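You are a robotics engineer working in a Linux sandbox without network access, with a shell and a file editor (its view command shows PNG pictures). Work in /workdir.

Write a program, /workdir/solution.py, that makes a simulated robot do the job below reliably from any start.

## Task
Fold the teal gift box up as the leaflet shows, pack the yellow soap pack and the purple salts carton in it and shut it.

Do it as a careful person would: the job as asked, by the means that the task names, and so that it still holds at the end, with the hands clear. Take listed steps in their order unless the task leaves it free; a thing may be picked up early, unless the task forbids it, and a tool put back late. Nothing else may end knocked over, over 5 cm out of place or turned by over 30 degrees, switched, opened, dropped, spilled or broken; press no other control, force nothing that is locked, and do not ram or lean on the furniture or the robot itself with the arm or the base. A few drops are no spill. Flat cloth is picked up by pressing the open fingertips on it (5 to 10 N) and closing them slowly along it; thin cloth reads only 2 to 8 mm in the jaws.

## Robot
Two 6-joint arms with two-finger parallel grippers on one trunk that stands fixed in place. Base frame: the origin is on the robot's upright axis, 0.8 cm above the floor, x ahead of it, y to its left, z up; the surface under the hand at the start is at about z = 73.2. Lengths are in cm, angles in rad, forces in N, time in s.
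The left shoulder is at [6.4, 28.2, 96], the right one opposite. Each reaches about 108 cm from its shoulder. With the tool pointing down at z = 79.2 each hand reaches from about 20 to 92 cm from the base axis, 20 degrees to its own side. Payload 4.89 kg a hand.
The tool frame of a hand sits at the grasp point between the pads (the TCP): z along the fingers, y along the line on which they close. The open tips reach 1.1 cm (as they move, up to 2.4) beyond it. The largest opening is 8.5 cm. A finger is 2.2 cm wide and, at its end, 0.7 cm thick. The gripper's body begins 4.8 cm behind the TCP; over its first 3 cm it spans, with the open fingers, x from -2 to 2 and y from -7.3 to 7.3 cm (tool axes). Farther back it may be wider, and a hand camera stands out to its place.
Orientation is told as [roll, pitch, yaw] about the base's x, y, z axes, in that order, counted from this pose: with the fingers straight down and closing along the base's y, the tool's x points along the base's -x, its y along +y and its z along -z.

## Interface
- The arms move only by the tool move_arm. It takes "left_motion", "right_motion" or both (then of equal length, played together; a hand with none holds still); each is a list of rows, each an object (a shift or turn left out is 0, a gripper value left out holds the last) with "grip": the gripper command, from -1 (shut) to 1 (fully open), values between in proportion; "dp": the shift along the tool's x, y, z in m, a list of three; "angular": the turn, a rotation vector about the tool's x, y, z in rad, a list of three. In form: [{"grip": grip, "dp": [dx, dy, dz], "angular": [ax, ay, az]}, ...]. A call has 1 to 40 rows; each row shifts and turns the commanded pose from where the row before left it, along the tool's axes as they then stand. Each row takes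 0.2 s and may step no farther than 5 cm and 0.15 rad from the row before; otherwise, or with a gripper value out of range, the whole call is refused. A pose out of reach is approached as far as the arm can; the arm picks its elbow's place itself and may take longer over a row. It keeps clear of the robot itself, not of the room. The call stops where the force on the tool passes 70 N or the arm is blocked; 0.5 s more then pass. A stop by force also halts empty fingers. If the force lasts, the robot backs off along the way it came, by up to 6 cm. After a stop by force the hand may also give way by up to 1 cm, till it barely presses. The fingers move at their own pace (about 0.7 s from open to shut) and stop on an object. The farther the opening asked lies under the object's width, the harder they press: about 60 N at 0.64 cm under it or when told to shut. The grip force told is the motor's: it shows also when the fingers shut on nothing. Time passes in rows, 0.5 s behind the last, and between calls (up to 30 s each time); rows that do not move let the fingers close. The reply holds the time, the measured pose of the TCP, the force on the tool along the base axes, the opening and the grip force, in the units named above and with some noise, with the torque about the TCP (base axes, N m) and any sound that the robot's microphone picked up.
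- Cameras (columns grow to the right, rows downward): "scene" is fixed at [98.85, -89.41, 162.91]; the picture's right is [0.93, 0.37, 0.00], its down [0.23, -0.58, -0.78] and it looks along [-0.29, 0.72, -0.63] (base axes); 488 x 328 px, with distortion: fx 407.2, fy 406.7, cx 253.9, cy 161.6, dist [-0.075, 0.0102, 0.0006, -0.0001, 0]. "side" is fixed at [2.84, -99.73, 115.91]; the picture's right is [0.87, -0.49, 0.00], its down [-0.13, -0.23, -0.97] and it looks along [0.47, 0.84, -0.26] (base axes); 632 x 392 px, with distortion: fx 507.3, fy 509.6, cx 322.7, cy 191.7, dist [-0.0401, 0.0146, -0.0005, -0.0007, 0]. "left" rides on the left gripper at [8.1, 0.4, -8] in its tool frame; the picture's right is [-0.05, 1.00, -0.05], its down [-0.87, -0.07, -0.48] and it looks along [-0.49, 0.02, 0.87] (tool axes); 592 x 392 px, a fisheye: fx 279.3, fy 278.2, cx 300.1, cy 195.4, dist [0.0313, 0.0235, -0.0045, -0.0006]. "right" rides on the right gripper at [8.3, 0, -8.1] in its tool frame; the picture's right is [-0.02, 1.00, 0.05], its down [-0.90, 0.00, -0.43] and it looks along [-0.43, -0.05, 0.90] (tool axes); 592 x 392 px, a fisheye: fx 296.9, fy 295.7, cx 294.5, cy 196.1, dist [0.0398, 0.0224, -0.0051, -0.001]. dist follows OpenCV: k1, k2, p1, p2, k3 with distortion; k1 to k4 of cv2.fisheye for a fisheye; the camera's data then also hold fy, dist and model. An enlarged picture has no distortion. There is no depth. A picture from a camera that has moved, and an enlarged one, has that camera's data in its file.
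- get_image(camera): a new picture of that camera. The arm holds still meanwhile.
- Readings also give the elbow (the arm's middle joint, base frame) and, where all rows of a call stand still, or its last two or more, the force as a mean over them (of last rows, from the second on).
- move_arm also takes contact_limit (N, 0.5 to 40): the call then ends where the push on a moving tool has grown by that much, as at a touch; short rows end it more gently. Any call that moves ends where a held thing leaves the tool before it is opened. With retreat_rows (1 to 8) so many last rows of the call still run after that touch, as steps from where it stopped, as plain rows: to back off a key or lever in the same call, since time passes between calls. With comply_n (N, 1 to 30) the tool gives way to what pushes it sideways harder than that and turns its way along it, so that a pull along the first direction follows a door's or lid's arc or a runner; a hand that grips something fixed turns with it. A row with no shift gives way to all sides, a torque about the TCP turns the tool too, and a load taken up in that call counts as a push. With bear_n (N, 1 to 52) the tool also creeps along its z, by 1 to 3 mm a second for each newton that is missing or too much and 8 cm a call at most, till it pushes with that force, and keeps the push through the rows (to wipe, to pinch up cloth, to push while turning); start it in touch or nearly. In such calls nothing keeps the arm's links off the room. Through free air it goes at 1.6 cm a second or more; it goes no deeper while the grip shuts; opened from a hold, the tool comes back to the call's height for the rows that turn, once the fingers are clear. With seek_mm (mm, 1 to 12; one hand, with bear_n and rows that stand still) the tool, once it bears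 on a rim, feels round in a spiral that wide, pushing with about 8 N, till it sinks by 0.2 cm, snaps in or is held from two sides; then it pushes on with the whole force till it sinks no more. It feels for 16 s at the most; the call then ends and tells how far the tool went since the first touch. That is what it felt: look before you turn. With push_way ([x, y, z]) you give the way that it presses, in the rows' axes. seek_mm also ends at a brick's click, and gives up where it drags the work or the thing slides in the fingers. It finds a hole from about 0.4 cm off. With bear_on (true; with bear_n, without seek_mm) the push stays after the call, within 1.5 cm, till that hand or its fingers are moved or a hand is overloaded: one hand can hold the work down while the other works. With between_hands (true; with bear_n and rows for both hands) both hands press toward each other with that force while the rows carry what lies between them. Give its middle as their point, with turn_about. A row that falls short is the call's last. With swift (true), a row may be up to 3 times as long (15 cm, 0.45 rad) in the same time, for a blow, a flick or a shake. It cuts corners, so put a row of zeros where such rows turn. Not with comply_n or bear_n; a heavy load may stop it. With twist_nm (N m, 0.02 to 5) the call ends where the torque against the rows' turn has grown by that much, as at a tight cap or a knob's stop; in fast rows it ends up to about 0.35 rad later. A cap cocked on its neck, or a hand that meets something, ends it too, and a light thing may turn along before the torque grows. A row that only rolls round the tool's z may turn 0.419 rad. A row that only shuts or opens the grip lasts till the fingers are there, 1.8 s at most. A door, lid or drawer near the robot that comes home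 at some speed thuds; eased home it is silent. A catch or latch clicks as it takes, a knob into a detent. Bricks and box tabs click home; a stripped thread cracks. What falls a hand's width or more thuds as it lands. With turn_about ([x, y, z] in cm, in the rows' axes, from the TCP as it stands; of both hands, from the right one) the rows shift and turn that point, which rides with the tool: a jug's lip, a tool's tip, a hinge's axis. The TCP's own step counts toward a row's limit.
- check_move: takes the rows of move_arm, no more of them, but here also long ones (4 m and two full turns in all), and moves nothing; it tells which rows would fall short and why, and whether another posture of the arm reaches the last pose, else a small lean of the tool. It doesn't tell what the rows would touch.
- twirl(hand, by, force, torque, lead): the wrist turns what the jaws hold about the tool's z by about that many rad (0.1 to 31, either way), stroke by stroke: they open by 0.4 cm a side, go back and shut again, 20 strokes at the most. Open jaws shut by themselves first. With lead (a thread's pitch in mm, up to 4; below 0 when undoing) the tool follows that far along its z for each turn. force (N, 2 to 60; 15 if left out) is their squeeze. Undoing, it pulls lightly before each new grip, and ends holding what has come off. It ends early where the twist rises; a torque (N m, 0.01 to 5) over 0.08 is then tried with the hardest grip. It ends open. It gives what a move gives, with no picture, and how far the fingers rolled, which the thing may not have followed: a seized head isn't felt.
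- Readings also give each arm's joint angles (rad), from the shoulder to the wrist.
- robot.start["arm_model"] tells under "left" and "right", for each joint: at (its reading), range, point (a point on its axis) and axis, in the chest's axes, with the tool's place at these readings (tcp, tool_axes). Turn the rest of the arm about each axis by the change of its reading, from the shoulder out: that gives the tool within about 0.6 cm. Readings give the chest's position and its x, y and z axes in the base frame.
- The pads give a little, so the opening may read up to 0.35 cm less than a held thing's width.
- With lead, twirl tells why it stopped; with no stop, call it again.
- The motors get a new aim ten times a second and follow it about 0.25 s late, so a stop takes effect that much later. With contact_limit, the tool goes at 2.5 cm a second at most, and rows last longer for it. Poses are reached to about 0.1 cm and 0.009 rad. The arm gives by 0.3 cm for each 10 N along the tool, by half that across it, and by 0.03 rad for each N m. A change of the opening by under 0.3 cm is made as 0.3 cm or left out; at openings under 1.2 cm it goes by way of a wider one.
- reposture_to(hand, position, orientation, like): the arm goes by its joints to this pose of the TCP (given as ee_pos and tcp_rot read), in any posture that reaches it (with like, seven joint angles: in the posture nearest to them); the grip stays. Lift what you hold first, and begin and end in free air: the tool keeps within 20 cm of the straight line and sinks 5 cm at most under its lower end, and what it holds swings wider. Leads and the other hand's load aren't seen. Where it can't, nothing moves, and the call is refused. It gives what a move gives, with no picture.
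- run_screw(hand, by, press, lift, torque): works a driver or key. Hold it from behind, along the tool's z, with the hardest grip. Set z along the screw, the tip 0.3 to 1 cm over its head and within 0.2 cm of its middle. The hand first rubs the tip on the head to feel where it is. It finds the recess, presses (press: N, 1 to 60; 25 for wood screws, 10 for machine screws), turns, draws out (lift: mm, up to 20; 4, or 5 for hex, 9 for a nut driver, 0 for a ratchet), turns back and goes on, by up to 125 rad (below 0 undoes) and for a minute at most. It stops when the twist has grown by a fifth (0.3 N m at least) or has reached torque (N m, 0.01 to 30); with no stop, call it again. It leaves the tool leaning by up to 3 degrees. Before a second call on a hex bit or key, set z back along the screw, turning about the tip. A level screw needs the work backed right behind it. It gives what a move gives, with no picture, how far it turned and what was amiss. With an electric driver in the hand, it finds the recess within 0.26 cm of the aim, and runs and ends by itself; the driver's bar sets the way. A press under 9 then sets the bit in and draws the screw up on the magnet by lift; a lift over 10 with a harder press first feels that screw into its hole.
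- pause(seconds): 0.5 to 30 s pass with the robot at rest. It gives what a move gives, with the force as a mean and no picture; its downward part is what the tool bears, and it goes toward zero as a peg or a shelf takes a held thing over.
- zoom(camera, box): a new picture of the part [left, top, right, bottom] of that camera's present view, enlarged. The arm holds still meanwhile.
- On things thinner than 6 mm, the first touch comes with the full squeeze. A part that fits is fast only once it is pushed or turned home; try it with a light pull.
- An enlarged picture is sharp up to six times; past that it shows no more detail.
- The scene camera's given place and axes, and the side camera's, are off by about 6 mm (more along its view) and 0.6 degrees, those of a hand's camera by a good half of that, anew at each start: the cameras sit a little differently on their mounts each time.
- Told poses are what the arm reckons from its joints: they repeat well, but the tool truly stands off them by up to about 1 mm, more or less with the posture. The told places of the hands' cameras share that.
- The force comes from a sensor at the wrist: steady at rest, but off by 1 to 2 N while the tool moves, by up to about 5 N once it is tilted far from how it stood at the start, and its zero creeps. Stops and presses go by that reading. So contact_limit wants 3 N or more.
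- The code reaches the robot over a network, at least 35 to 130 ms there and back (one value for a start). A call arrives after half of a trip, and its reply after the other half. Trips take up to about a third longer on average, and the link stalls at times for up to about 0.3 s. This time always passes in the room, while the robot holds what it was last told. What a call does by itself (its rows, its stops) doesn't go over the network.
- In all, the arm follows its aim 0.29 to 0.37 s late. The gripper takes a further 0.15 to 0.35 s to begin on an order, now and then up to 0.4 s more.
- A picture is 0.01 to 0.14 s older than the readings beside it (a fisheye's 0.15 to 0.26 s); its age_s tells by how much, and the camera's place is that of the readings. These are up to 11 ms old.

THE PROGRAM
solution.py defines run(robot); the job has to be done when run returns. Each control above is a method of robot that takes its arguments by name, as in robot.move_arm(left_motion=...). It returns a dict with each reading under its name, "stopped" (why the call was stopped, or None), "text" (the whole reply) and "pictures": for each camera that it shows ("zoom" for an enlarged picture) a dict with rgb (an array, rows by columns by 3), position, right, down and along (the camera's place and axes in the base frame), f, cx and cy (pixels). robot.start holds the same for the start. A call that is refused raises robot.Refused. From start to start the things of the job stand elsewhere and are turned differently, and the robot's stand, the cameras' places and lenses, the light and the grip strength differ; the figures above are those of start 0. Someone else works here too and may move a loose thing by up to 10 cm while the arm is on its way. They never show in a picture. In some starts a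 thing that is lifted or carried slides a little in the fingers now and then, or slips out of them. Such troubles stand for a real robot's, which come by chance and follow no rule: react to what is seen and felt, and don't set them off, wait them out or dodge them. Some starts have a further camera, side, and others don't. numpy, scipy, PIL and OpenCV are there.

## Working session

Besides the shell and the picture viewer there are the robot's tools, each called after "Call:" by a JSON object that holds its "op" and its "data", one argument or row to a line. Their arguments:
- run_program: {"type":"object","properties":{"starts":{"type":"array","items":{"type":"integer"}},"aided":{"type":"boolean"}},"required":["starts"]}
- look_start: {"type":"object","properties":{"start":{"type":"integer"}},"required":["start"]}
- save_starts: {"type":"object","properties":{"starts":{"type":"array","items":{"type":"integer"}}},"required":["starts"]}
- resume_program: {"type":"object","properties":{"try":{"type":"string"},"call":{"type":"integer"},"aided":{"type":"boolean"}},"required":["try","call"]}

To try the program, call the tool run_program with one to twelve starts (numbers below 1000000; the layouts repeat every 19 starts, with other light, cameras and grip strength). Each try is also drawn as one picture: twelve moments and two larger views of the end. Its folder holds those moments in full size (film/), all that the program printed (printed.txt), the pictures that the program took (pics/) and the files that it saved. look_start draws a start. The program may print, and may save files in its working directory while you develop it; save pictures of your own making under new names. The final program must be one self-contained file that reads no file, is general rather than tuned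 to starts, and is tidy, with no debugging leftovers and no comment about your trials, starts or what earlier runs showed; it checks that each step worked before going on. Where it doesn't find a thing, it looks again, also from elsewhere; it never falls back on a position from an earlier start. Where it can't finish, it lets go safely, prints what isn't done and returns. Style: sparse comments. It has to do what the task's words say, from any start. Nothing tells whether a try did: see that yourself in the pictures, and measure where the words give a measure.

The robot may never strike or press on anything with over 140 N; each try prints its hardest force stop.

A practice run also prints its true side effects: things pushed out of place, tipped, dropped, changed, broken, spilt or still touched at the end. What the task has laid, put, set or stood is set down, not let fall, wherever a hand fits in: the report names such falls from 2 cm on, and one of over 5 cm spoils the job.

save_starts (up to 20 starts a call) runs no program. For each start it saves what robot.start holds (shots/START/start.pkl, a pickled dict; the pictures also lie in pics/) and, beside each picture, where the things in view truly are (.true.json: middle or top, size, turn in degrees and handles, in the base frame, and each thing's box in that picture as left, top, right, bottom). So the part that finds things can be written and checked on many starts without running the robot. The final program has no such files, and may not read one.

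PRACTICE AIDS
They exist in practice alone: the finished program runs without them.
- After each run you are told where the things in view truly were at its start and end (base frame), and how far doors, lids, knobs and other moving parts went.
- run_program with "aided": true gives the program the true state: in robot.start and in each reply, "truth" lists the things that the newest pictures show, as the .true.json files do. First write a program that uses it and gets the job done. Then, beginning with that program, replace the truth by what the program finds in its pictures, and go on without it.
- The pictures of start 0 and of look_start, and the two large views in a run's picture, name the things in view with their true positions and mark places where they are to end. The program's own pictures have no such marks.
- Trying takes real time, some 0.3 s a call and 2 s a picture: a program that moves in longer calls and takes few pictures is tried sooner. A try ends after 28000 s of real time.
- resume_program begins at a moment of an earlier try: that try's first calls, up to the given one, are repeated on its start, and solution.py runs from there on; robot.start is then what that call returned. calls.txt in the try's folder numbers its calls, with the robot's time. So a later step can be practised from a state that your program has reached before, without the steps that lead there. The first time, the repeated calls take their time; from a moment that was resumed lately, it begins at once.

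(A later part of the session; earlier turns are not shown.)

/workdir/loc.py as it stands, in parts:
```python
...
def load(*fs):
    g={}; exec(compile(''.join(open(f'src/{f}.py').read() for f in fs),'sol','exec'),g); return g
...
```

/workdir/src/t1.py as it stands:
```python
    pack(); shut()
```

```bash
cd /workdir && ls && cat mk.sh && wc -l src/* *.py
```

```text
e1.py
lib0.py
loc.py
lsim.py
m.py
mk.sh
mont.py
pics
runs
shots
solution.py
src
start0
t.py
vis.py
#!/bin/bash
# dev build: mk.sh ["body"]
cd /workdir; [ -n "$1" ] && echo "    $1" > src/t1.py; cat src/a_core.py src/c_fold.py src/d_pack.py src/x_truth.py src/th.py src/t1.py > solution.py
  165 src/a_core.py
  246 src/c_fold.py
   65 src/d_pack.py
    1 src/t1.py
    1 src/t2.py
   62 src/th.py
   32 src/x_truth.py
   22 e1.py
   65 lib0.py
   11 loc.py
  159 lsim.py
    9 m.py
   10 mont.py
  498 solution.py
   16 t.py
   22 vis.py
 1384 total
```

```bash
cd /workdir && cat src/a_core.py src/c_fold.py
```

```text
"""Fold the teal gift box as the leaflet shows, pack the soap and the salts in it and shut it.

Lengths are in cm and angles in degrees. The box frame has its origin on the table under the middle
of the box's floor, u across the box (away from the robot), v toward the lid and z up.
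"""
import cv2
import numpy as np
from scipy import ndimage
from scipy.optimize import least_squares
from scipy.spatial.transform import Rotation

HANDS = ('left', 'right')
DOWN = np.diag([-1.0, 1.0, -1.0])
UP = np.array([0.0, 0.0, 1.0])
MAX_OPENING = 8.5
PAD_HALF = 1.1
PAD_THICK = 0.7
CARD = 0.3


class Failed(Exception):
    pass


def vec(*values):
    return np.array(values, float)


def sin(a):
    return np.sin(np.radians(a))


def cos(a):
    return np.cos(np.radians(a))


def heading(a):
    return vec(cos(a), sin(a), 0)


def bearing(v):
    return np.degrees(np.arctan2(v[1], v[0]))


def wrap(a, period=360):
    return (a + period / 2) % period - period / 2


def turn(axis, a):
    return cv2.Rodrigues(np.radians(a) * np.asarray(axis, float))[0]


def tool(camera, lean=0, toward=None):
    """Fingers down with the camera on the side `camera`, then the wrist leant over toward `toward`."""
    toward = camera if toward is None else toward
    return turn(heading(toward + 90), lean) @ turn(UP, camera - 180) @ DOWN


def tip_reach(opening):
    """How far the fingertips stand beyond the TCP; they swing on links."""
    return np.sqrt(5.75 ** 2 - (opening / 2 - 0.57) ** 2) - 3.28


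TIP = tip_reach(0)


class Arms:
    """Turns paths of absolute poses into rows, and keeps track of the commanded poses."""

    def __init__(self, robot):
        self.robot = robot
        self.reply = robot.start
        self.aim = {h: self.pose(h) for h in HANDS}
        self.heard = ''

    def pose(self, hand):
        rot = Rotation.from_euler('xyz', self.reply[hand + '_tcp_rot']).as_matrix()
        return np.array(self.reply[hand + '_ee_pos'], float), rot @ DOWN

    def force(self, hand):
        return np.array(self.reply.get(hand + '_mean force', self.reply[hand + '_force']), float)

    def opening(self, hand):
        return self.reply[hand + '_grip_width']

    def wait(self, seconds):
        self.reply = self.robot.pause(seconds=seconds)
        self.heard = self.reply['text']

    @staticmethod
    def split(hand, rot):
        """A rotation as the tool's lean and its yaw, the yaw counted within the wrist's range."""
        axis = np.cross(-UP, rot[:, 2])
        size = np.linalg.norm(axis)
        lean = axis / max(size, 1e-9) * np.degrees(np.arctan2(size, -rot[2, 2]))
        middle = -26 if hand == 'left' else 26
        return lean, middle + wrap(bearing(turn(lean, 1).T @ -rot[:, 0]) - middle)

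    def blend(self, hand, r0, r1, parts):
        (lean0, yaw0), (lean1, yaw1) = self.split(hand, r0), self.split(hand, r1)
        return [turn(lean0 + (lean1 - lean0) * f, 1) @ turn(UP, yaw0 + (yaw1 - yaw0) * f) @ DOWN for f in parts]

    def halfway(self, hand, r0, r1):
        return self.blend(hand, r0, r1, [0.5])[0]

    def sample(self, hand, path, step, swing):
        poses = []
        p0, r0 = self.aim[hand]
        for p1, r1, *own_step in path:
            angle = np.degrees(Rotation.from_matrix(r0.T @ r1).magnitude())
            n = int(np.ceil(max(1, np.linalg.norm(p1 - p0) / (own_step or [step])[0], angle / swing)))
            while True:
                parts = np.linspace(0, 1, n + 1)
                rots = self.blend(hand, r0, r1, parts)
                if min(np.trace(a.T @ b) for a, b in zip(rots, rots[1:])) >= 1 + 2 * cos(swing + 0.05):
                    break
                n += 1
            poses += [(p0 + (p1 - p0) * f, r) for f, r in zip(parts[1:], rots[1:])]
            p0, r0 = p1, r1
        return poses

    def play(self, paths, openings=None, step=4.0, swift=False, **options):
        """Runs one path a hand. Returns False where the robot stopped short."""
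        openings = openings or {}
        tracks = {h: self.sample(h, path, step, 17 if swift else 8.4) for h, path in paths.items()}
        count = max(len(t) for t in tracks.values())
        if swift:
            options['swift'] = True
        self.heard = ''
        for first in range(0, count, 40):
            motions, ends = {}, {}
            for hand, track in tracks.items():
                p0, r0 = self.aim[hand]
                rows = []
                for i in range(first, min(count, first + 40)):
                    p1, r1 = track[min(i, len(track) - 1)]
                    rows.append({'dp': np.round(r0.T @ (p1 - p0) / 100, 7).tolist(),
                                 'angular': np.round(Rotation.from_matrix(r0.T @ r1).as_rotvec(), 7).tolist()})
                    p0, r0 = p1, r1
                if first == 0 and openings.get(hand) is not None:
                    rows[0]['grip'] = float(np.clip(2 * openings[hand] / MAX_OPENING - 1, -1, 1))
                motions[hand + '_motion'] = rows
                ends[hand] = (p0, r0)
            self.reply = self.robot.move_arm(**motions, **options)
            self.aim.update(ends)
            self.heard += self.reply['text']
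            if self.reply['stopped'] or 'out of reach' in self.reply['text']:
                for hand in tracks:
                    self.aim[hand] = self.pose(hand)
                return False
        return True

    def move(self, hand, path, opening=None, **options):
        return self.play({hand: path}, {hand: opening}, **options)

    def shifted(self, hand, by):
        return self.aim[hand][0] + by, self.aim[hand][1]

    def shift(self, hand, by, **options):
        return self.move(hand, [self.shifted(hand, by)], **options)

    def set_opening(self, hand, opening):
        return self.move(hand, [self.aim[hand]], opening)


HALF_U, HALF_V, WALL = 7.15, 7.65, 5.32
EAR_V = 7.33
TOP_STRIP, INNER = 0.68, 5.15
LID, LID_HALF, WING, FLAP = 14.3, 6.71, 4.54, 4.4
LID_START = HALF_V + WALL
FACE = -HALF_V - 0.05
LEADING = vec(-PAD_HALF, 0, TIP)
HEEL = vec(PAD_HALF, 0, TIP)


class Folder:
    """The strokes that fold the card, in the box frame. One hand holds the card down, the other folds."""

    def __init__(self, arms):
        self.arms = arms
        self.origin, self.axes = np.zeros(3), np.eye(3)
        self.front, self.back = HANDS

    def set_frame(self, origin, yaw):
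        along = heading(yaw + 90)
        across = heading(yaw) * np.sign(along[1])
        self.origin, self.axes = np.array(origin, float), np.column_stack([across, along, UP])
        self.front, self.back = ('right', 'left') if along[1] > 0 else ('left', 'right')

    def at(self, point, rot, part=vec(0, 0, TIP), step=None):
        """The TCP's pose that puts `part` of the tool on `point` of the box frame."""
        pose = (self.origin + self.axes @ (point - rot @ part),
                self.axes @ rot * vec(1, np.sign(np.linalg.det(self.axes)), 1))
        return pose if step is None else pose + (step,)

    def tip(self, hand, part=vec(0, 0, TIP)):
        p, rot = self.arms.pose(hand)
        return self.axes.T @ (p + rot @ part - self.origin)

    def push(self, hand):
        return -self.axes.T @ self.arms.force(hand)

    def raised(self, hand, height):
        p, rot = self.arms.aim[hand]
        return p + UP * max(0.0, self.origin[2] + height + TIP - p[2]), rot

    def stroke(self, hand, path, opening=None, step=1.0):
        if not self.arms.move(hand, path, opening, step=step):
            raise Failed('the %s hand was stopped: %s' % (hand, self.arms.reply['stopped']))

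    def travel(self, goals, openings=None, height=8.0):
        """Up to a clear height, then across to above each hand's goal, passing the other hand on its own side."""
        paths = {}
        for hand, (p, rot, *_) in goals.items():
            start = self.raised(hand, height)
            end = (p + UP * max(0.0, self.origin[2] + height + TIP - p[2]), rot)
            paths[hand] = [start, start, end]
            other = self.arms.aim[HANDS[hand == 'left']][0]
            if len(goals) == 1 and (start[0][0] - other[0]) * (end[0][0] - other[0]) < 0:
                side = 1 if hand == 'left' else -1
                middle = (start[0] + end[0]) / 2
                middle[1] = side * max(side * middle[1], side * other[1] + 13)
                paths[hand].insert(2, (middle, self.arms.halfway(hand, start[1], rot)))
        if not self.arms.play(paths, openings or dict.fromkeys(goals, 0), step=5, swift=True):
            raise Failed('a hand was stopped on its way: %s' % self.arms.reply['stopped'])

    def rest_pose(self, hand):
        return self.at(vec(-4, -24 if hand == self.front else 36, 16), tool(180))

    def hold_pose(self, hand, u, v, z=CARD, lean=30, skew=0):
        side = 270 + skew if hand == self.front else 90 - skew
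        return self.at(vec(u, v, z), tool(side, lean), HEEL)

    def hold(self, hand, pose, newtons=22):
        """Presses the shut fingertips down at `pose`."""
        p, rot = pose
        idle = self.push(hand)[2]
        self.stroke(hand, [(p + UP * 0.8, rot, 3), (p - UP * (0.1 + newtons / 22), rot, 0.5)])
        missing = newtons - (idle - self.push(hand)[2])
        if abs(missing) > 0.3 * newtons:
            self.stroke(hand, [self.arms.shifted(hand, -UP * np.clip(missing / 22, -0.8, 0.8))], step=0.4)

    def drag(self, origin, yaw, newtons=8):
        """Slides the flat blank toward a new place under the fingertips of both hands."""
        spots = {self.front: vec(0, -10, CARD), self.back: vec(0, 23, CARD)}
        poses = {h: (self.origin + self.axes @ spot + UP * TIP, tool(180)) for h, spot in spots.items()}
        self.travel(poses)
        sink = UP * (0.1 + newtons / 20)
        self.arms.play({h: [(p + UP * 0.8, rot, 3), (p - sink, rot, 0.4)] for h, (p, rot) in poses.items()})
        swing = wrap(yaw + 90 - bearing(self.axes[:, 1]))
        count = int(max(abs(swing) / 4, np.linalg.norm(origin - self.origin) / 1.5)) + 3
        parts = (1 - np.cos(np.linspace(0, np.pi, count + 1)[1:])) / 2
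        self.arms.play({h: [(self.origin + (origin - self.origin) * f + turn(UP, swing * f) @ (p - self.origin) - sink, rot)
                            for f in parts] for h, (p, rot) in poses.items()}, step=5)
        self.arms.play({h: [self.raised(h, 8)] for h in HANDS})

    def edge_pose(self, hinge, out, length):
        return self.at(hinge + heading(out) * (length + 0.7), tool(out), LEADING)

    def lift_edge(self, hand, hinge, out, length, to=48, newtons=9):
        """Presses on the cut edge of a flat panel and swings it up, so that a finger gets under it.

        Returns how much farther out than expected the edge was felt.
        """
        way, rot = heading(out), tool(out)
        idle = self.push(hand)
        depth = 0.45
        self.stroke(hand, [self.at(hinge + way * (length + 0.7) + UP * 0.8, rot, LEADING, 3),
                           self.at(hinge + way * (length + 0.7) - UP * 0.06, rot, LEADING, 0.3),
                           self.at(hinge + way * (length - depth) - UP * 0.06, rot, LEADING, 0.25)])
        felt = (idle - self.push(hand)) @ way
        offset = (self.tip(hand, LEADING) - hinge) @ way - length + 0.02 * felt
        depth += np.clip((newtons - felt) / 20, -0.3, 0.45)
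        path = [self.at(hinge + way * (length - depth) - UP * 0.06, rot, LEADING, 0.15)]
        for a in np.linspace(0, to, 13):
            r = length - depth - 0.002 * a
            path.append(self.at(hinge + way * r * cos(a) + UP * (r * sin(a) - 0.03), rot, LEADING))
        self.stroke(hand, path)
        return offset if felt > 3 else 0.0

    def bend_pose(self, hinge, out, length, a):
        """The finger's narrow side against the outside of a panel that stands at the angle a."""
        way = heading(out)
        along, outside = way * cos(a) + UP * sin(a), way * sin(a) - UP * cos(a)
        lean = np.interp(a, [15, 55, 165, 187], [0, 22, 22, 0])
        lap = 1.15
        rim = hinge + UP * CARD / 2 + along * length + outside * CARD / 2
        if a + lean >= 90:
            return self.at(rim - along * lap, tool(out, lean), LEADING)
        rim = rim - way * np.interp(a, [40, 65], [0.2, 0])
        return self.at(rim, tool(out, lean), LEADING - vec(0, 0, min(lap, rim[2] - 0.05)))

    def bend(self, hand, hinge, out, length, now, to, dwell=7):
        """Folds a panel that rests at the angle `now` over to `to` and lets it spring back."""
        way = heading(out)
        start = max(14, now - 15)
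        first = self.bend_pose(hinge, out, length, start)
        clear = first[0] + self.axes @ way * 0.9
        above = vec(*clear[:2], max(clear[2], self.arms.aim[hand][0][2]))
        angles = np.linspace(start, to, int((to - start) / 9) + 2)
        arc = [self.bend_pose(hinge, out, length, a) for a in angles]
        self.stroke(hand, [(above, first[1], 2), (clear, first[1], 1.5)] + arc)
        self.arms.wait(dwell)
        self.stroke(hand, [self.bend_pose(hinge, out, length, a) for a in np.linspace(to, 0.45 * to, 6)], step=2)

    def ear_pose(self, su, sv, a, z=1.2, gap=0.0):
        along = vec(-su * sin(a), sv * cos(a), 0)
        outside = vec(su * cos(a), sv * sin(a), 0)
        point = vec(su * HALF_U, sv * EAR_V, z) + along * 4.2 + outside * (CARD / 2 + gap)
        return self.at(point, tool(bearing(outside), 8), LEADING)

    def ear_start(self, su, sv):
        return self.at(vec(su * (HALF_U + 5), sv * (EAR_V - 0.7), 1.2), tool(90 - 90 * su, 8), LEADING)

    def bend_ear(self, hand, su, sv, to):
        arc = [self.ear_pose(su, sv, a) for a in np.linspace(0, to, int(to / 8.3) + 2)]
        self.stroke(hand, [self.ear_start(su, sv) + (2.5,), self.ear_pose(su, sv, 0, gap=3)] + arc, step=1.5)
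        self.arms.wait(5)
        self.stroke(hand, [self.ear_pose(su, sv, a) for a in np.linspace(to, 72, 8)], step=2)

    @staticmethod
    def inner_wall_point(wall, roll, reach):
        """On the outside of the inner wall, `reach` from its crease, with the front wall at `wall`."""
        def way(a):
            return vec(0, -cos(a), sin(a))
        strip = roll / 3
        return (vec(0, -HALF_V, CARD / 2) + way(wall) * WALL + way(wall + strip) * TOP_STRIP
                + way(wall + roll) * reach + way(wall + roll - 90) * CARD / 2)

    def raise_front(self, hand):
        """From under its lip, stands the front wall up and creases the inner wall over."""
        path = [self.at(self.inner_wall_point(wall, roll, INNER), tool(270, lean), LEADING - UP * lap)
                for wall, roll, lean, lap in ((0, 16, 0, 1.35), (5, 25, 8, 1.8), (13, 36, 20, 2.3), (26, 40, 28, 2.7))]
        p, rot = path[0]
        clear = p - self.axes[:, 1] * 0.9
        path = [(vec(*clear[:2], self.arms.aim[hand][0][2]), rot, 2), (clear, rot, 1.5)] + path
        path += [self.at(self.inner_wall_point(wall, roll, reach), tool(270, 25), LEADING) for wall, roll, reach in
                 ((40, 38, 2.3), (56, 35, 2.3), (72, 33, 2.5), (86, 32, 2.9), (90, 48, 3.4), (90, 70, 3.7), (90, 92, 3.7))]
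        self.stroke(hand, path)
        self.arms.wait(3)
        self.stroke(hand, [self.at(vec(0, v, z), tool(270, 25), LEADING) for v, z in ((-5, 9), (-8, 10.5), (-13, 11))], step=2)

    def jaw_pose(self, v, z, lean, opening, toward=270):
        """Jaws across the front wall, placed by the tip of the outer pad."""
        outer = vec(0, -max(opening, 1) / 2, tip_reach(opening))
        return self.at(vec(-3, v, z), tool(180, lean, toward), outer)

    def roll_in(self, hand):
        """Takes the front wall between the jaws and folds the inner wall down over the ears."""
        path = [self.jaw_pose(v, z, 42, 5.2) for v, z in ((-21, 3.2), (-15.5, 4.2), (-12, 4.4), (-9.5, 3.9), (FACE, 3.7))]
        self.travel({hand: path[0]}, {hand: 5.2})
        self.stroke(hand, path, step=1.4)
        self.stroke(hand, [self.jaw_pose(FACE, 3.7, 42, 3.8)] * 2
                    + [self.jaw_pose(FACE, z, lean, 3.8) for z, lean in ((3.5, 28), (3.2, 14), (2.8, 0))], 3.8)
        for opening in (2.4, 1.5):
            self.arms.move(hand, [self.jaw_pose(FACE - 0.05, 2.2, 0, opening)] * 3, opening)
        self.arms.move(hand, [self.jaw_pose(FACE - 0.05, 2.2, lean, 1.5, 180) for lean in (8, 16, 24, 32)])
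        self.arms.move(hand, [self.jaw_pose(FACE - 0.05, 2.2, 32, 1, 180)] * 3, 0.9)

    def seat_tabs(self, hand):
        p, rot = self.at(vec(3, -HALF_V + 0.5, WALL + 0.6), tool(90, 8, 0))
        self.travel({hand: (p, rot)}, height=9)
        self.stroke(hand, [(p + UP * 0.5, rot)])
        for i in range(6):
            self.arms.shift(hand, -UP * 0.55, step=0.3)

    @staticmethod
    def lid_point(wall, lid, reach, outside=CARD / 2):
        def way(a):
            return vec(0, cos(a), sin(a))
        return vec(0, HALF_V, CARD / 2) + way(wall) * WALL + way(wall + lid) * reach + way(wall + lid - 90) * outside

    def wing_pose(self, wall):
        """Jaws on the near wing, with the lid and the back wall raised as one."""
        swing, hinge = turn((1, 0, 0), wall), vec(0, HALF_V, CARD / 2)
        point = vec(-LID_HALF + 2.2 * sin(7), WALL + 8, 2.2)
        return self.at(hinge + swing @ point, swing @ turn((0, 1, 0), 7) @ tool(90, 28))

    def lift_lid(self, hand):
        """Lifts the lid by a wing till the back crease keeps it off the table."""
        grasp = self.wing_pose(0)
        self.travel({hand: grasp}, {hand: 3.5})
        self.stroke(hand, [grasp], step=2)
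        self.arms.set_opening(hand, 0)
        self.stroke(hand, [self.wing_pose(wall) for wall in (3, 10, 18, 26, 34, 42, 50, 58, 62, 62, 62, 54, 46, 38, 31)], step=2.5)
        self.arms.set_opening(hand, 3.0)
        self.stroke(hand, [self.arms.shifted(hand, -self.arms.aim[hand][1][:, 2] * 6)], step=2)

    def lid_pose(self, wall, lid, lean=20, lap=0.0, reach=LID - 2.5):
        return self.at(self.lid_point(wall, lid, reach + lap), tool(90, lean), LEADING - UP * lap)

    def swing_lid(self, hand):
        first = self.lid_pose(18, 0, 35, 2.5)
        clear = (first[0] + self.axes[:, 1] * 1.5, first[1])
        self.travel({hand: clear}, height=19)
        path = [clear + (4,), first] + [self.lid_pose(wall, lid, 35, 2.5) for wall, lid in ((32, 3), (45, 8))]
        path += [self.lid_pose(wall, lid, lean) for wall, lid, lean in
                 ((55, 12, 35), (66, 13, 30), (77, 14, 25), (88, 15, 20), (89, 28, 20), (89, 40, 20), (89, 50, 20))]
        self.stroke(hand, path, step=1.8)

    def tuck(self):
        def guide(v, z):
            return self.at(vec(0, v, z), tool(270, 35), LEADING)
        self.stroke(self.front, [guide(-6, 7.5), guide(-9.5, 7.8)])
        self.stroke(self.back, [self.lid_pose(89, 60), self.lid_pose(89, 68)])
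        self.stroke(self.front, [guide(-6.0, 7.5)], step=0.6)
        self.stroke(self.back, [self.lid_pose(89, 77)], step=0.5)
        self.stroke(self.front, [guide(-12, 8)], step=2)
        self.stroke(self.back, [self.lid_pose(90, 84), self.lid_pose(91, 89), self.lid_pose(91, 92), self.lid_pose(91, 95)], step=0.4)
```

```bash
cd /workdir && cat src/d_pack.py src/x_truth.py src/th.py src/t1.py
```

```text
class Item:
    def __init__(self, name, place, yaw, size):
        self.name, self.place, self.yaw, self.size = name, np.array(place, float), yaw, size


class Packer:
    def __init__(self, folder):
        self.box, self.arms = folder, folder.arms

    def grip_pose(self, place, camera, size, depth):
        """Jaws across a pack that lies on `place`, their tips `depth` under its top."""
        return place + UP * (size[2] - depth + tip_reach(size[1])), tool(camera)

    def squeeze(self, hand, width):
        """Closes by small steps, so that the pack is held no harder than it needs."""
        for opening in width - vec(0.15, 0.46, 0.77):
            self.arms.move(hand, [self.arms.aim[hand]] * 2, opening)
            if self.arms.reply[hand + '_grip_force'] > 10:
                return True
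        return False

    def pick(self, hand, item):
        camera = 180 + wrap(item.yaw, 180)
        p, rot = self.grip_pose(item.place, camera, item.size, item.size[2] - 0.35)
        self.box.travel({hand: (p, rot)}, {hand: MAX_OPENING})
        self.box.stroke(hand, [(p + UP * 2.5, rot, 2.5), (p, rot, 0.8)])
        return self.squeeze(hand, item.size[1])

    def carry(self, hand, item, place, camera):
        p, rot = self.grip_pose(place, camera, item.size, item.size[2] - 0.35)
        up = self.box.raised(hand, 7.2)
        self.box.stroke(hand, [up + (1.5,), (vec(*p[:2], up[0][2]), rot, 3), (p + UP * 1.2, rot, 1.5), (p - UP * 0.1, rot, 0.4)])
        self.arms.set_opening(hand, item.size[1] + 0.7)

    def spot(self, v, z):
        return self.box.origin + self.box.axes @ vec(0, v, z)

    def pack_first(self, hand, item):
        box = self.box
        self.carry(hand, item, self.spot(-0.2, CARD), bearing(-box.axes[:, 0]))
        side = 270 if hand == box.front else 90
        part = HEEL if hand == box.front else LEADING
        def pusher(v, z):
            return box.at(vec(0, v, z), tool(side), part - UP * (TIP - tip_reach(4)))
        behind = item.size[1] / 2 + 0.7
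        box.stroke(hand, [box.raised(hand, 6.5)], step=2)
        box.travel({hand: pusher(behind, 1.2)}, {hand: 4}, height=6.5)
        end = PACK_FRONT + item.size[1]
        box.stroke(hand, [pusher(behind, 3.2) + (2,), pusher(behind, 1.2), pusher(end, 1.2) + (0.6,), pusher(end, 1.2), pusher(end + 0.5, 1.2), pusher(end + 0.5, 8) + (3,)])

    def pack_second(self, hand, item, first):
        box, camera = self.box, bearing(-self.box.axes[:, 0])
        self.carry(hand, item, self.spot(-1.2, CARD + first.size[2]), camera)
        def pose(v, z):
            return self.grip_pose(self.spot(v, z), camera, item.size, 0.55)
        top = CARD + first.size[2]
        box.stroke(hand, [pose(-1.2, top)])
        self.squeeze(hand, item.size[1])
        v = PACK_FRONT + first.size[1] + 0.3 + item.size[1] / 2
        box.stroke(hand, [pose(-1.2, top + 0.4), pose(v, top + 0.4), pose(v, top + 0.4), pose(v, top - item.size[2] + 0.6) + (0.4,)])
        self.arms.set_opening(hand, item.size[1] + 0.4)
        box.stroke(hand, [box.raised(hand, 8)], step=2)


PACK_FRONT = -5.3
SH={'left side':'Ls','right side':'Rs','left front ear':'Lfe','right front ear':'Rfe','left back ear':'Lbe','right back ear':'Rbe','front wall':'F','wall top':'T','inner wall':'I','back wall':'B','lid':'lid','left lid wing':'Lw','right lid wing':'Rw','lid flap':'fl'}
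import sys
np.set_printoptions(precision=2,suppress=True,linewidth=200)
class Spy:
    """development only: logs every call with the true state"""
    def __init__(s,robot):
        s.robot=robot; s.Refused=robot.Refused; s.start=robot.start; s.th={}; s.last={}; s.note(robot.start); s.local=type(robot).__name__=='Sim'; s.log=sys.stdout if s.local else open('log.txt','w'); s.n=0; s.quiet=False
    def note(s,r):
        for t in r.get('truth') or []: s.th[t['name'].replace('teal gift box ', '')] = t
    def say(s,*a): print(*a,file=s.log,flush=True)
    def ang(s,n): return s.th[n]['now']
    def __getattr__(s,name):
        def f(**kw):
            r=getattr(s.robot,name)(**kw); s.note(r); s.n+=1
            if name in('move_arm','pause') and not s.quiet:
                fr=sys._getframe(1); names=[]
                while fr: names.append(fr.f_code.co_name); fr=fr.f_back
                tag=[n for n in names if n not in('play','move','stroke','shift','wait','set_opening')][0]
                o=f"{s.n} {tag} t={r['time_s']:.0f}"
                if 'teal gift box' in s.th:
                    b=s.th['teal gift box']; cur={v:round(s.th[k]['now']) for k,v in SH.items() if k in s.th}; cur['box']='%.1f,%.1f,%.0f'%(*b['centre'][:2],b['yaw'])+(' TILT%d'%b['tilt'] if b['tilt'] else '')
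                    for k,v in (('yellow soap pack','soap'),('purple salts carton','salts')):
                        if k in s.th: cur[v]='%.1f,%.1f,%.1f,%.0f'%(*s.th[k]['centre'],s.th[k]['yaw'])+(' TILT%d'%s.th[k]['tilt'] if s.th[k].get('tilt') else '')
                    o+=''.join(f' {k}={v}' for k,v in cur.items() if s.last.get(k,0)!=v); s.last=cur
                for h in HANDS:
                    F=np.array(r.get(h+'_mean force',r[h+'_force']))
                    if np.linalg.norm(F)>3 and (h+'_motion' in kw or name=='pause'): o+=f' {h[0]}F=%.0f,%.0f,%.0f'%tuple(F)
                    if h+'_motion' in kw and 0.05<r[h+'_grip_width']<8.3: o+=f" w={r[h+'_grip_width']}"
                ex=[l for l in r['text'].split('\n') if l and not l.startswith(('left_','right_','chest','time_s','left joints','right joints'))]
                s.say(o+(' !! '+' | '.join(ex)[:260] if ex else '')+(' STOP' if r['stopped'] else '')+(s.robot.report()[4:] if s.local else ''))
            return r
        return f
def run(robot):
    spy=Spy(robot); arms=Arms(spy); f=Folder(arms)
    if len(spy.th)<16: spy.get_image(camera='scene'); spy.get_image(camera='side'); spy.get_image(camera='left')
    def frame():
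        b=spy.th['teal gift box']; yaw=b['yaw']
        pv=lambda n:np.array(spy.th[n]['pivot']) if 'pivot' in spy.th.get(n,{}) else None
        if pv('front wall') is not None:
            for n in ('lid flap','lid','back wall'):
                if pv(n) is not None and 'back wall' in spy.th and (n=='back wall' or abs(spy.ang('back wall'))<60):
                    y=bearing(pv(n)-pv('front wall'))-90
                    if abs(wrap(y-yaw))<0.8: yaw=y
                    break
        f.set_frame([*b['centre'][:2],74.4],yaw)
    frame()
    def resync(*hands):
        for h in hands: arms.shift(h,UP*3); arms.wait(.5); arms.aim[h]=arms.pose(h)
    def stepwise(hand,path,opening=None,step=1.0):
        for p in path: arms.move(hand,[p],opening,step=step)
    pk=Packer(f)
    def item(n):
        t=spy.th[{'soap':'yellow soap pack','salts':'purple salts carton'}[n]]; return Item(n,[*t['centre'][:2],f.origin[2]],t['yaw'],t['size'])
    def pack():
        frame(); a,b=item('soap'),item('salts'); ha,hb=[HANDS[int(i.place[1]<0)] for i in(a,b)]
        f.travel({hb:f.rest_pose(hb)}); spy.say(pk.pick(ha,a),arms.reply[ha+'_grip_force']); pk.pack_first(ha,a); f.travel({ha:f.rest_pose(ha)}); frame()
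        spy.say(pk.pick(hb,b),arms.reply[hb+'_grip_force']); pk.pack_second(hb,b,a)
    nm=lambda su:'right' if su*np.linalg.det(f.axes)>0 else 'left'
    def panel(worker,name,hinge,out,L,to,want):
        f.travel({worker:f.edge_pose(hinge,out,L)})
        off=f.lift_edge(worker,hinge,out,L); spy.say('off',round(off,2))
        f.bend(worker,hinge+vec(0,2.5,0)*('wing' in name),out,L,16,to)
    def sides(which=(1,-1)):
        for su in which:
            frame(); hp=f.hold_pose(f.front,-4 if su>0 else 2.6,0); f.travel({f.back:f.edge_pose(vec(su*HALF_U,0,0),90-90*su,WALL)}); f.travel({f.front:hp},height=8 if su>0 else 1.5); f.hold(f.front,hp)
            frame(); panel(f.back,nm(su)+' side',vec(su*HALF_U,0,0),90-90*su,WALL,166,88)
    def ears(sv):
        worker,holder=(f.back,f.front)[::sv]
        frame(); hp=f.hold_pose(holder,0,-sv*3,lean=30)
        if sv>0: f.travel({worker:f.ear_start(-1,sv)})
        else: f.travel({worker:f.ear_start(-1,sv)})
        f.travel({holder:hp}); f.hold(holder,hp)
        for su in (-1,1):
            if su==1: f.travel({worker:f.ear_start(su,sv)})
            n=nm(su)+(' back ear' if sv>0 else ' front ear'); to=150
            f.bend_ear(worker,su,sv,to)
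    def front():
        frame(); hinge=vec(0,-HALF_V-WALL,0); h=f.front
        f.travel({h:f.edge_pose(hinge,270,TOP_STRIP+INNER)}); off=f.lift_edge(h,hinge,270,TOP_STRIP+INNER); spy.say('off',round(off,2))
        f.raise_front(h); f.roll_in(h); seat()
    def seat():
        f.seat_tabs(f.back); arms.set_opening(f.front,3); arms.move(f.back,[f.raised(f.back,9)]); arms.move(f.front,[f.raised(f.front,9)])
    def wings():
        mid=LID_START+8
        for su in (1,-1):
            frame(); hp=f.hold_pose(f.front,-4 if su>0 else 2.6,mid); f.travel({f.back:f.edge_pose(vec(su*LID_HALF,mid,0),90-90*su,WING)}); f.travel({f.front:hp},height=8 if su>0 else 1.5); f.hold(f.front,hp)
            frame(); panel(f.back,nm(su)+' lid wing',vec(su*LID_HALF,mid,0),90-90*su,WING,172,96)
    def flap():
        frame(); hp=f.hold_pose(f.front,0,LID_START+3); f.travel({f.back:f.edge_pose(vec(0,LID_START+LID,0),90,FLAP)}); f.travel({f.front:hp},height=1.5); f.hold(f.front,hp)
        panel(f.back,'lid flap',vec(0,LID_START+LID,0),90,FLAP,184,100)
    def shut():
        frame(); hp=f.hold_pose(f.front,0,-HALF_V+0.15,z=WALL+CARD,lean=35)
        f.travel({f.front:hp,f.back:f.rest_pose(f.back)}); f.hold(f.front,hp,10)
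        f.lift_lid(f.back); f.swing_lid(f.back); f.stroke=stepwise; f.tuck(); arms.move(f.back,[f.raised(f.back,16)])
    pack(); shut()
```

```bash
cd /workdir && cat lib0.py vis.py mont.py; ls runs runs/019_start17 shots shots/17 shots/17/pics; cat runs/019_start17/log.txt | tail -40; tail -8 runs/019_start17/calls.txt
```

```text
import json, pickle
import numpy as np
import cv2
from scipy.spatial.transform import Rotation as Rot
np.set_printoptions(precision=2, suppress=True, linewidth=200)
R0 = np.diag([-1.0, 1.0, -1.0])
def rz(a): return Rot.from_euler('z', a, degrees=True).as_matrix()
def ry(a): return Rot.from_euler('y', a, degrees=True).as_matrix()
def rx(a): return Rot.from_euler('x', a, degrees=True).as_matrix()
def A(*v): return np.array(v, float)
class Bot:
    def __init__(s, robot):
        s.robot = robot; s.r = robot.start; s.th = {}; s.note(s.r); s.log=open('log.txt','w'); s.n=0
        s.cmd={h:s.pose(h) for h in('left','right')}
    def say(s,*a): print(*a,file=s.log,flush=True)
    def note(s, r):
        if 'left_ee_pos' in r: s.r = r
        for t in r.get('truth') or []: s.th[t['name'].replace('teal gift box ', '')] = t
        return r
    def pose(s, h):
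        return np.array(s.r[h + '_ee_pos']), Rot.from_euler('xyz', s.r[h + '_tcp_rot']).as_matrix() @ R0
    def sync(s,h): s.cmd[h]=s.pose(h)
    def path(s, h, pts, grip=None, step=4, **kw):
        p, R = s.cmd[h]; rows=[]
        for p1,R1 in pts:
            p1=np.array(p1,float)
            n = max(1, int(np.ceil(max(np.linalg.norm(p1 - p) / step, Rot.from_matrix(R.T @ R1).magnitude() / 0.145))))
            rv = Rot.from_matrix(R.T @ R1).as_rotvec() / n; d = (p1 - p) / n
            for i in range(n):
                rows.append({'dp': list(R.T @ d / 100), 'angular': list(rv)}); R = R @ Rot.from_rotvec(rv).as_matrix()
            p=p1
        if grip is not None: rows[0]['grip'] = grip
        s.cmd[h]=(p,R)
        for i in range(0,len(rows),40):
            r=s.note(s.robot.move_arm(**{h + '_motion': rows[i:i+40]}, **kw))
            if r['stopped'] or 'bear_n' in kw: s.sync(h); break
        return r
    def go(s, h, p1, R1=None, **kw): return s.path(h,[(p1,s.cmd[h][1] if R1 is None else R1)],**kw)
    def zoom(s, cam, box): return s.note(s.robot.zoom(camera=cam, box=[int(b) for b in box]))['pictures']['zoom']
    def pic(s, cam): return s.note(s.robot.get_image(camera=cam))['pictures'][cam]
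    def look(s, cam, P, half):
        c = s.robot.start['pictures'].get(cam) if cam in('scene','side') else None
        if c is None: c = s.pic(cam)
        uv = project(c, [P])[0]; d = np.linalg.norm(P - c['position']); w = half / d * c['f']; H, W = c['rgb'].shape[:2]
        return s.zoom(cam, [max(0,uv[0] - w), max(0,uv[1] - w * H / W), min(W,uv[0] + w), min(H,uv[1] + w * H / W)])
def project(c, P):
    Q = (np.asarray(P, float) - c['position']) @ np.array([c['right'], c['down'], c['along']]).T
    m = c.get('model'); fy = c.get('fy', c['f'])
    if m == 'fisheye':
        r = np.hypot(Q[..., 0], Q[..., 1]) + 1e-12; t = np.arctan2(r, Q[..., 2]); k = c['dist']
        td = t * (1 + k[0] * t**2 + k[1] * t**4 + k[2] * t**6 + k[3] * t**8); x = Q[..., 0] / r * td; y = Q[..., 1] / r * td
    else:
        x = Q[..., 0] / Q[..., 2]; y = Q[..., 1] / Q[..., 2]
        if m == 'radial':
            k1, k2, p1, p2, k3 = c['dist']; r2 = x * x + y * y; g = 1 + k1 * r2 + k2 * r2**2 + k3 * r2**3
            x, y = x * g + 2 * p1 * x * y + p2 * (r2 + 2 * x * x), y * g + p1 * (r2 + 2 * y * y) + 2 * p2 * x * y
    return np.stack([c['f'] * x + c['cx'], fy * y + c['cy']], -1)
SH={'left side':'Ls','right side':'Rs','left front ear':'Lfe','right front ear':'Rfe','left back ear':'Lbe','right back ear':'Rbe','front wall':'F','wall top':'T','inner wall':'I','back wall':'B','lid':'lid','left lid wing':'Lw','right lid wing':'Rw','lid flap':'fl'}
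def st(b,tag,h=None):
    t=b.th; bx=t['teal gift box']
    s=f"{tag:10} t={b.r['time_s']:.1f} box{bx['centre']} {bx['yaw']} {bx['tilt']} "+' '.join(f"{v}={t[k]['now']:.0f}" for k,v in SH.items() if k in t and abs(t[k]['now'])>0.5)
    for k in ([h] if h else ['left','right']): s+=f" |{k[0]} {b.r[k+'_ee_pos']} F{b.r.get(k+'_mean force',b.r[k+'_force'])} w{b.r[k+'_grip_width']}"
    if b.r['stopped']: s+=' STOP '+b.r['stopped'][:60]
    if 'sound' in b.r['text']: s+=' SND '+str([l for l in b.r['text'].split('\n') if 'sound' in l])
    b.say(s)
from lib0 import *
from PIL import Image
def load(f):
    c=json.load(open(f.replace('.png','.json')))
    for k in('position','right','down','along'): c[k]=np.array(c[k])
    c['rgb']=np.array(Image.open(f).convert('RGB')); return c
def rect(c,O,U,V,ur,vr,s):
    u,v=np.meshgrid(np.arange(ur[0],ur[1],1/s),np.arange(vr[0],vr[1],1/s))
    uv=project(c,O+u[...,None]*U+v[...,None]*V).astype(np.float32)
    return cv2.remap(c['rgb'],uv[...,0],uv[...,1],cv2.INTER_CUBIC)
def grid(im,ur,vr,s,st=1,al=0.25):
    o=im.copy()
    for u in range(int(np.ceil(ur[0])),int(ur[1])+1):
        if u%st==0: cv2.line(o,(int((u-ur[0])*s),0),(int((u-ur[0])*s),9999),(255,255,255),1)
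    for v in range(int(np.ceil(vr[0])),int(vr[1])+1):
        if v%st==0: cv2.line(o,(0,int((v-vr[0])*s)),(9999,int((v-vr[0])*s)),(255,255,255),1)
    o=cv2.addWeighted(o,al,im,1-al,0)
    for u in range(int(np.ceil(ur[0])),int(ur[1])+1):
        if u%2==0: cv2.putText(o,str(u),(int((u-ur[0])*s)+1,10),0,0.35,(255,255,0),1)
    for v in range(int(np.ceil(vr[0])),int(vr[1])+1):
        if v%2==0: cv2.putText(o,str(v),(0,int((v-vr[0])*s)-1),0,0.35,(255,255,0),1)
    return o
import sys
from PIL import Image, ImageDraw
out=sys.argv[1]; cols=int(sys.argv[2]); fs=sys.argv[3:]
ims=[Image.open(f).convert('RGB') for f in fs]
W=max(i.width for i in ims);H=max(i.height for i in ims)
rows=(len(ims)+cols-1)//cols
M=Image.new('RGB',(W*cols,H*rows))
for i,a in enumerate(ims):
    M.paste(a,((i%cols)*W,(i//cols)*H)); ImageDraw.Draw(M).text(((i%cols)*W+3,(i//cols)*H+3),fs[i].split('/')[-1],fill=(255,255,0))
M.save(out)
runs:
002_start12
003_start17
004_start17
005_start17
006_start17
007_start17
008_start17
009_start17
010_start17
011_start17
012_start17
013_start17
014_start17
015_start17
016_start17
017_start17
018_start17
019_start17

runs/019_start17:
calls.txt
film
film.png
log.txt
printed.txt
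solution.py

shots:
0
1
10
11
12
13
14
15
16
17
18
2
3
4
5
6
7
8
9

shots/17:
pics
start.pkl

shots/17/pics:
000_left.json
000_left.png
000_left.true.json
000_right.json
000_right.png
000_right.true.json
000_scene.json
000_scene.png
000_scene.true.json
000_side.json
000_side.png
000_side.true.json
4 run t=214 Ls=88 T=49 I=121 w=1.53 !! stopped in row 4 (right hand): the held thing left the tool; the commanded pose is now the measured one STOP
5 run t=215 Rs=88 F=91 T=56 I=122 w=0.99
6 resync t=216 F=90 T=58 I=121 box=58.9,-0.1,1 TILT1
7 resync t=217 T=59 I=120
8 travel t=220
9 seat_tabs t=222 T=60
10 seat_tabs t=223
11 seat_tabs t=224 B=-1 lF=-4,2,11
12 seat_tabs t=226 I=119 lF=-6,3,22
13 seat_tabs t=227 T=61 lF=-8,4,32
14 seat_tabs t=228 Ls=89 Rs=89 T=78 I=102 B=0 box=59.0,-0.1,1 lF=-10,7,40
15 seat_tabs t=229 T=85 I=96 lF=-13,8,50 !! heard: click, click
16 seat t=232 T=92 I=88 B=-2 box=59.1,-0.2,1 TILT1 w=3.0
17 seat t=233 Ls=90 Rs=90 T=91 B=0 box=59.1,-0.2,1
18 seat t=235 w=3.0
19 travel t=238
20 travel t=241
21 hold t=243 rF=-3,-3,20
22 travel t=245
23 lift_edge t=248 Rw=1 box=59.1,-0.1,1 lF=13,-0,0
24 lift_edge t=252 Rw=48 lF=9,0,4
off 0.23
25 bend t=258 Lw=1 Rw=166 box=59.2,-0.1,1 lF=2,-1,6
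26 bend t=265 lF=2,-0,7 rF=-5,-2,20
27 bend t=267 Rw=99
28 travel t=271
29 travel t=273 box=59.2,-0.2,1
30 hold t=275 rF=-5,-3,19
31 travel t=276
32 lift_edge t=279 Lw=0 box=59.4,-0.1,1 lF=-8,1,3
33 lift_edge t=283 Lw=40 box=59.6,-0.2,1 lF=-13,0,5
off -0.03
34 bend t=288 Lw=165 box=59.5,-0.1,1 lF=-2,-0,7
35 bend t=296 lF=-1,0,7 rF=6,1,16
36 bend t=298 Lw=98
37 travel t=300 box=59.5,-0.2,1
38 travel t=302 box=59.3,-0.2,1
39 hold t=304 box=59.4,-0.2,1 rF=-5,-3,20
40 travel t=305
41 lift_edge t=308 fl=1 box=59.3,-0.2,1 soap=55.9,39.4,75.3,-85 !! stops so far: 1, the hardest at 101 N | stopped in row 11 (left hand): the force on the tool passed its limit at 101 N (the readings are from after the stop); the commanded pose is now the measured one STOP
97 288.3 s move_arm
98 295.9 s pause
99 297.8 s move_arm
100 300.4 s move_arm
101 301.9 s move_arm
102 303.7 s move_arm
103 305.0 s move_arm
104 307.8 s move_arm
```

```bash
cd /workdir && python3 mont.py pics/m.png 2 shots/17/pics/000_scene.png shots/17/pics/000_side.png shots/17/pics/000_left.png shots/17/pics/000_right.png; python3 -c "
import json
for t in json.load(open('shots/17/pics/000_scene.true.json')) if isinstance(json.load(open('shots/17/pics/000_scene.true.json')),list) else json.load(open('shots/17/pics/000_scene.true.json')).items(): print(str(t)[:330])
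" | head -30
```

```text
('time_s', 0.0)
('things', [{'name': 'teal gift box', 'centre': [65.7, 1.5, 74.5], 'size': [14.3, 15.3, 0.3], 'yaw': 0.0, 'tilt': 0, 'foot_top_z': [74.4, 74.7], 'box': [258, 173, 323, 226]}, {'name': 'yellow soap pack', 'centre': [55.1, 37.6, 75.3], 'size': [8.6, 5.4, 1.9], 'yaw': -71.0, 'tilt': 0, 'foot_top_z': [74.4, 76.3], 'box': [302, 114, 
```

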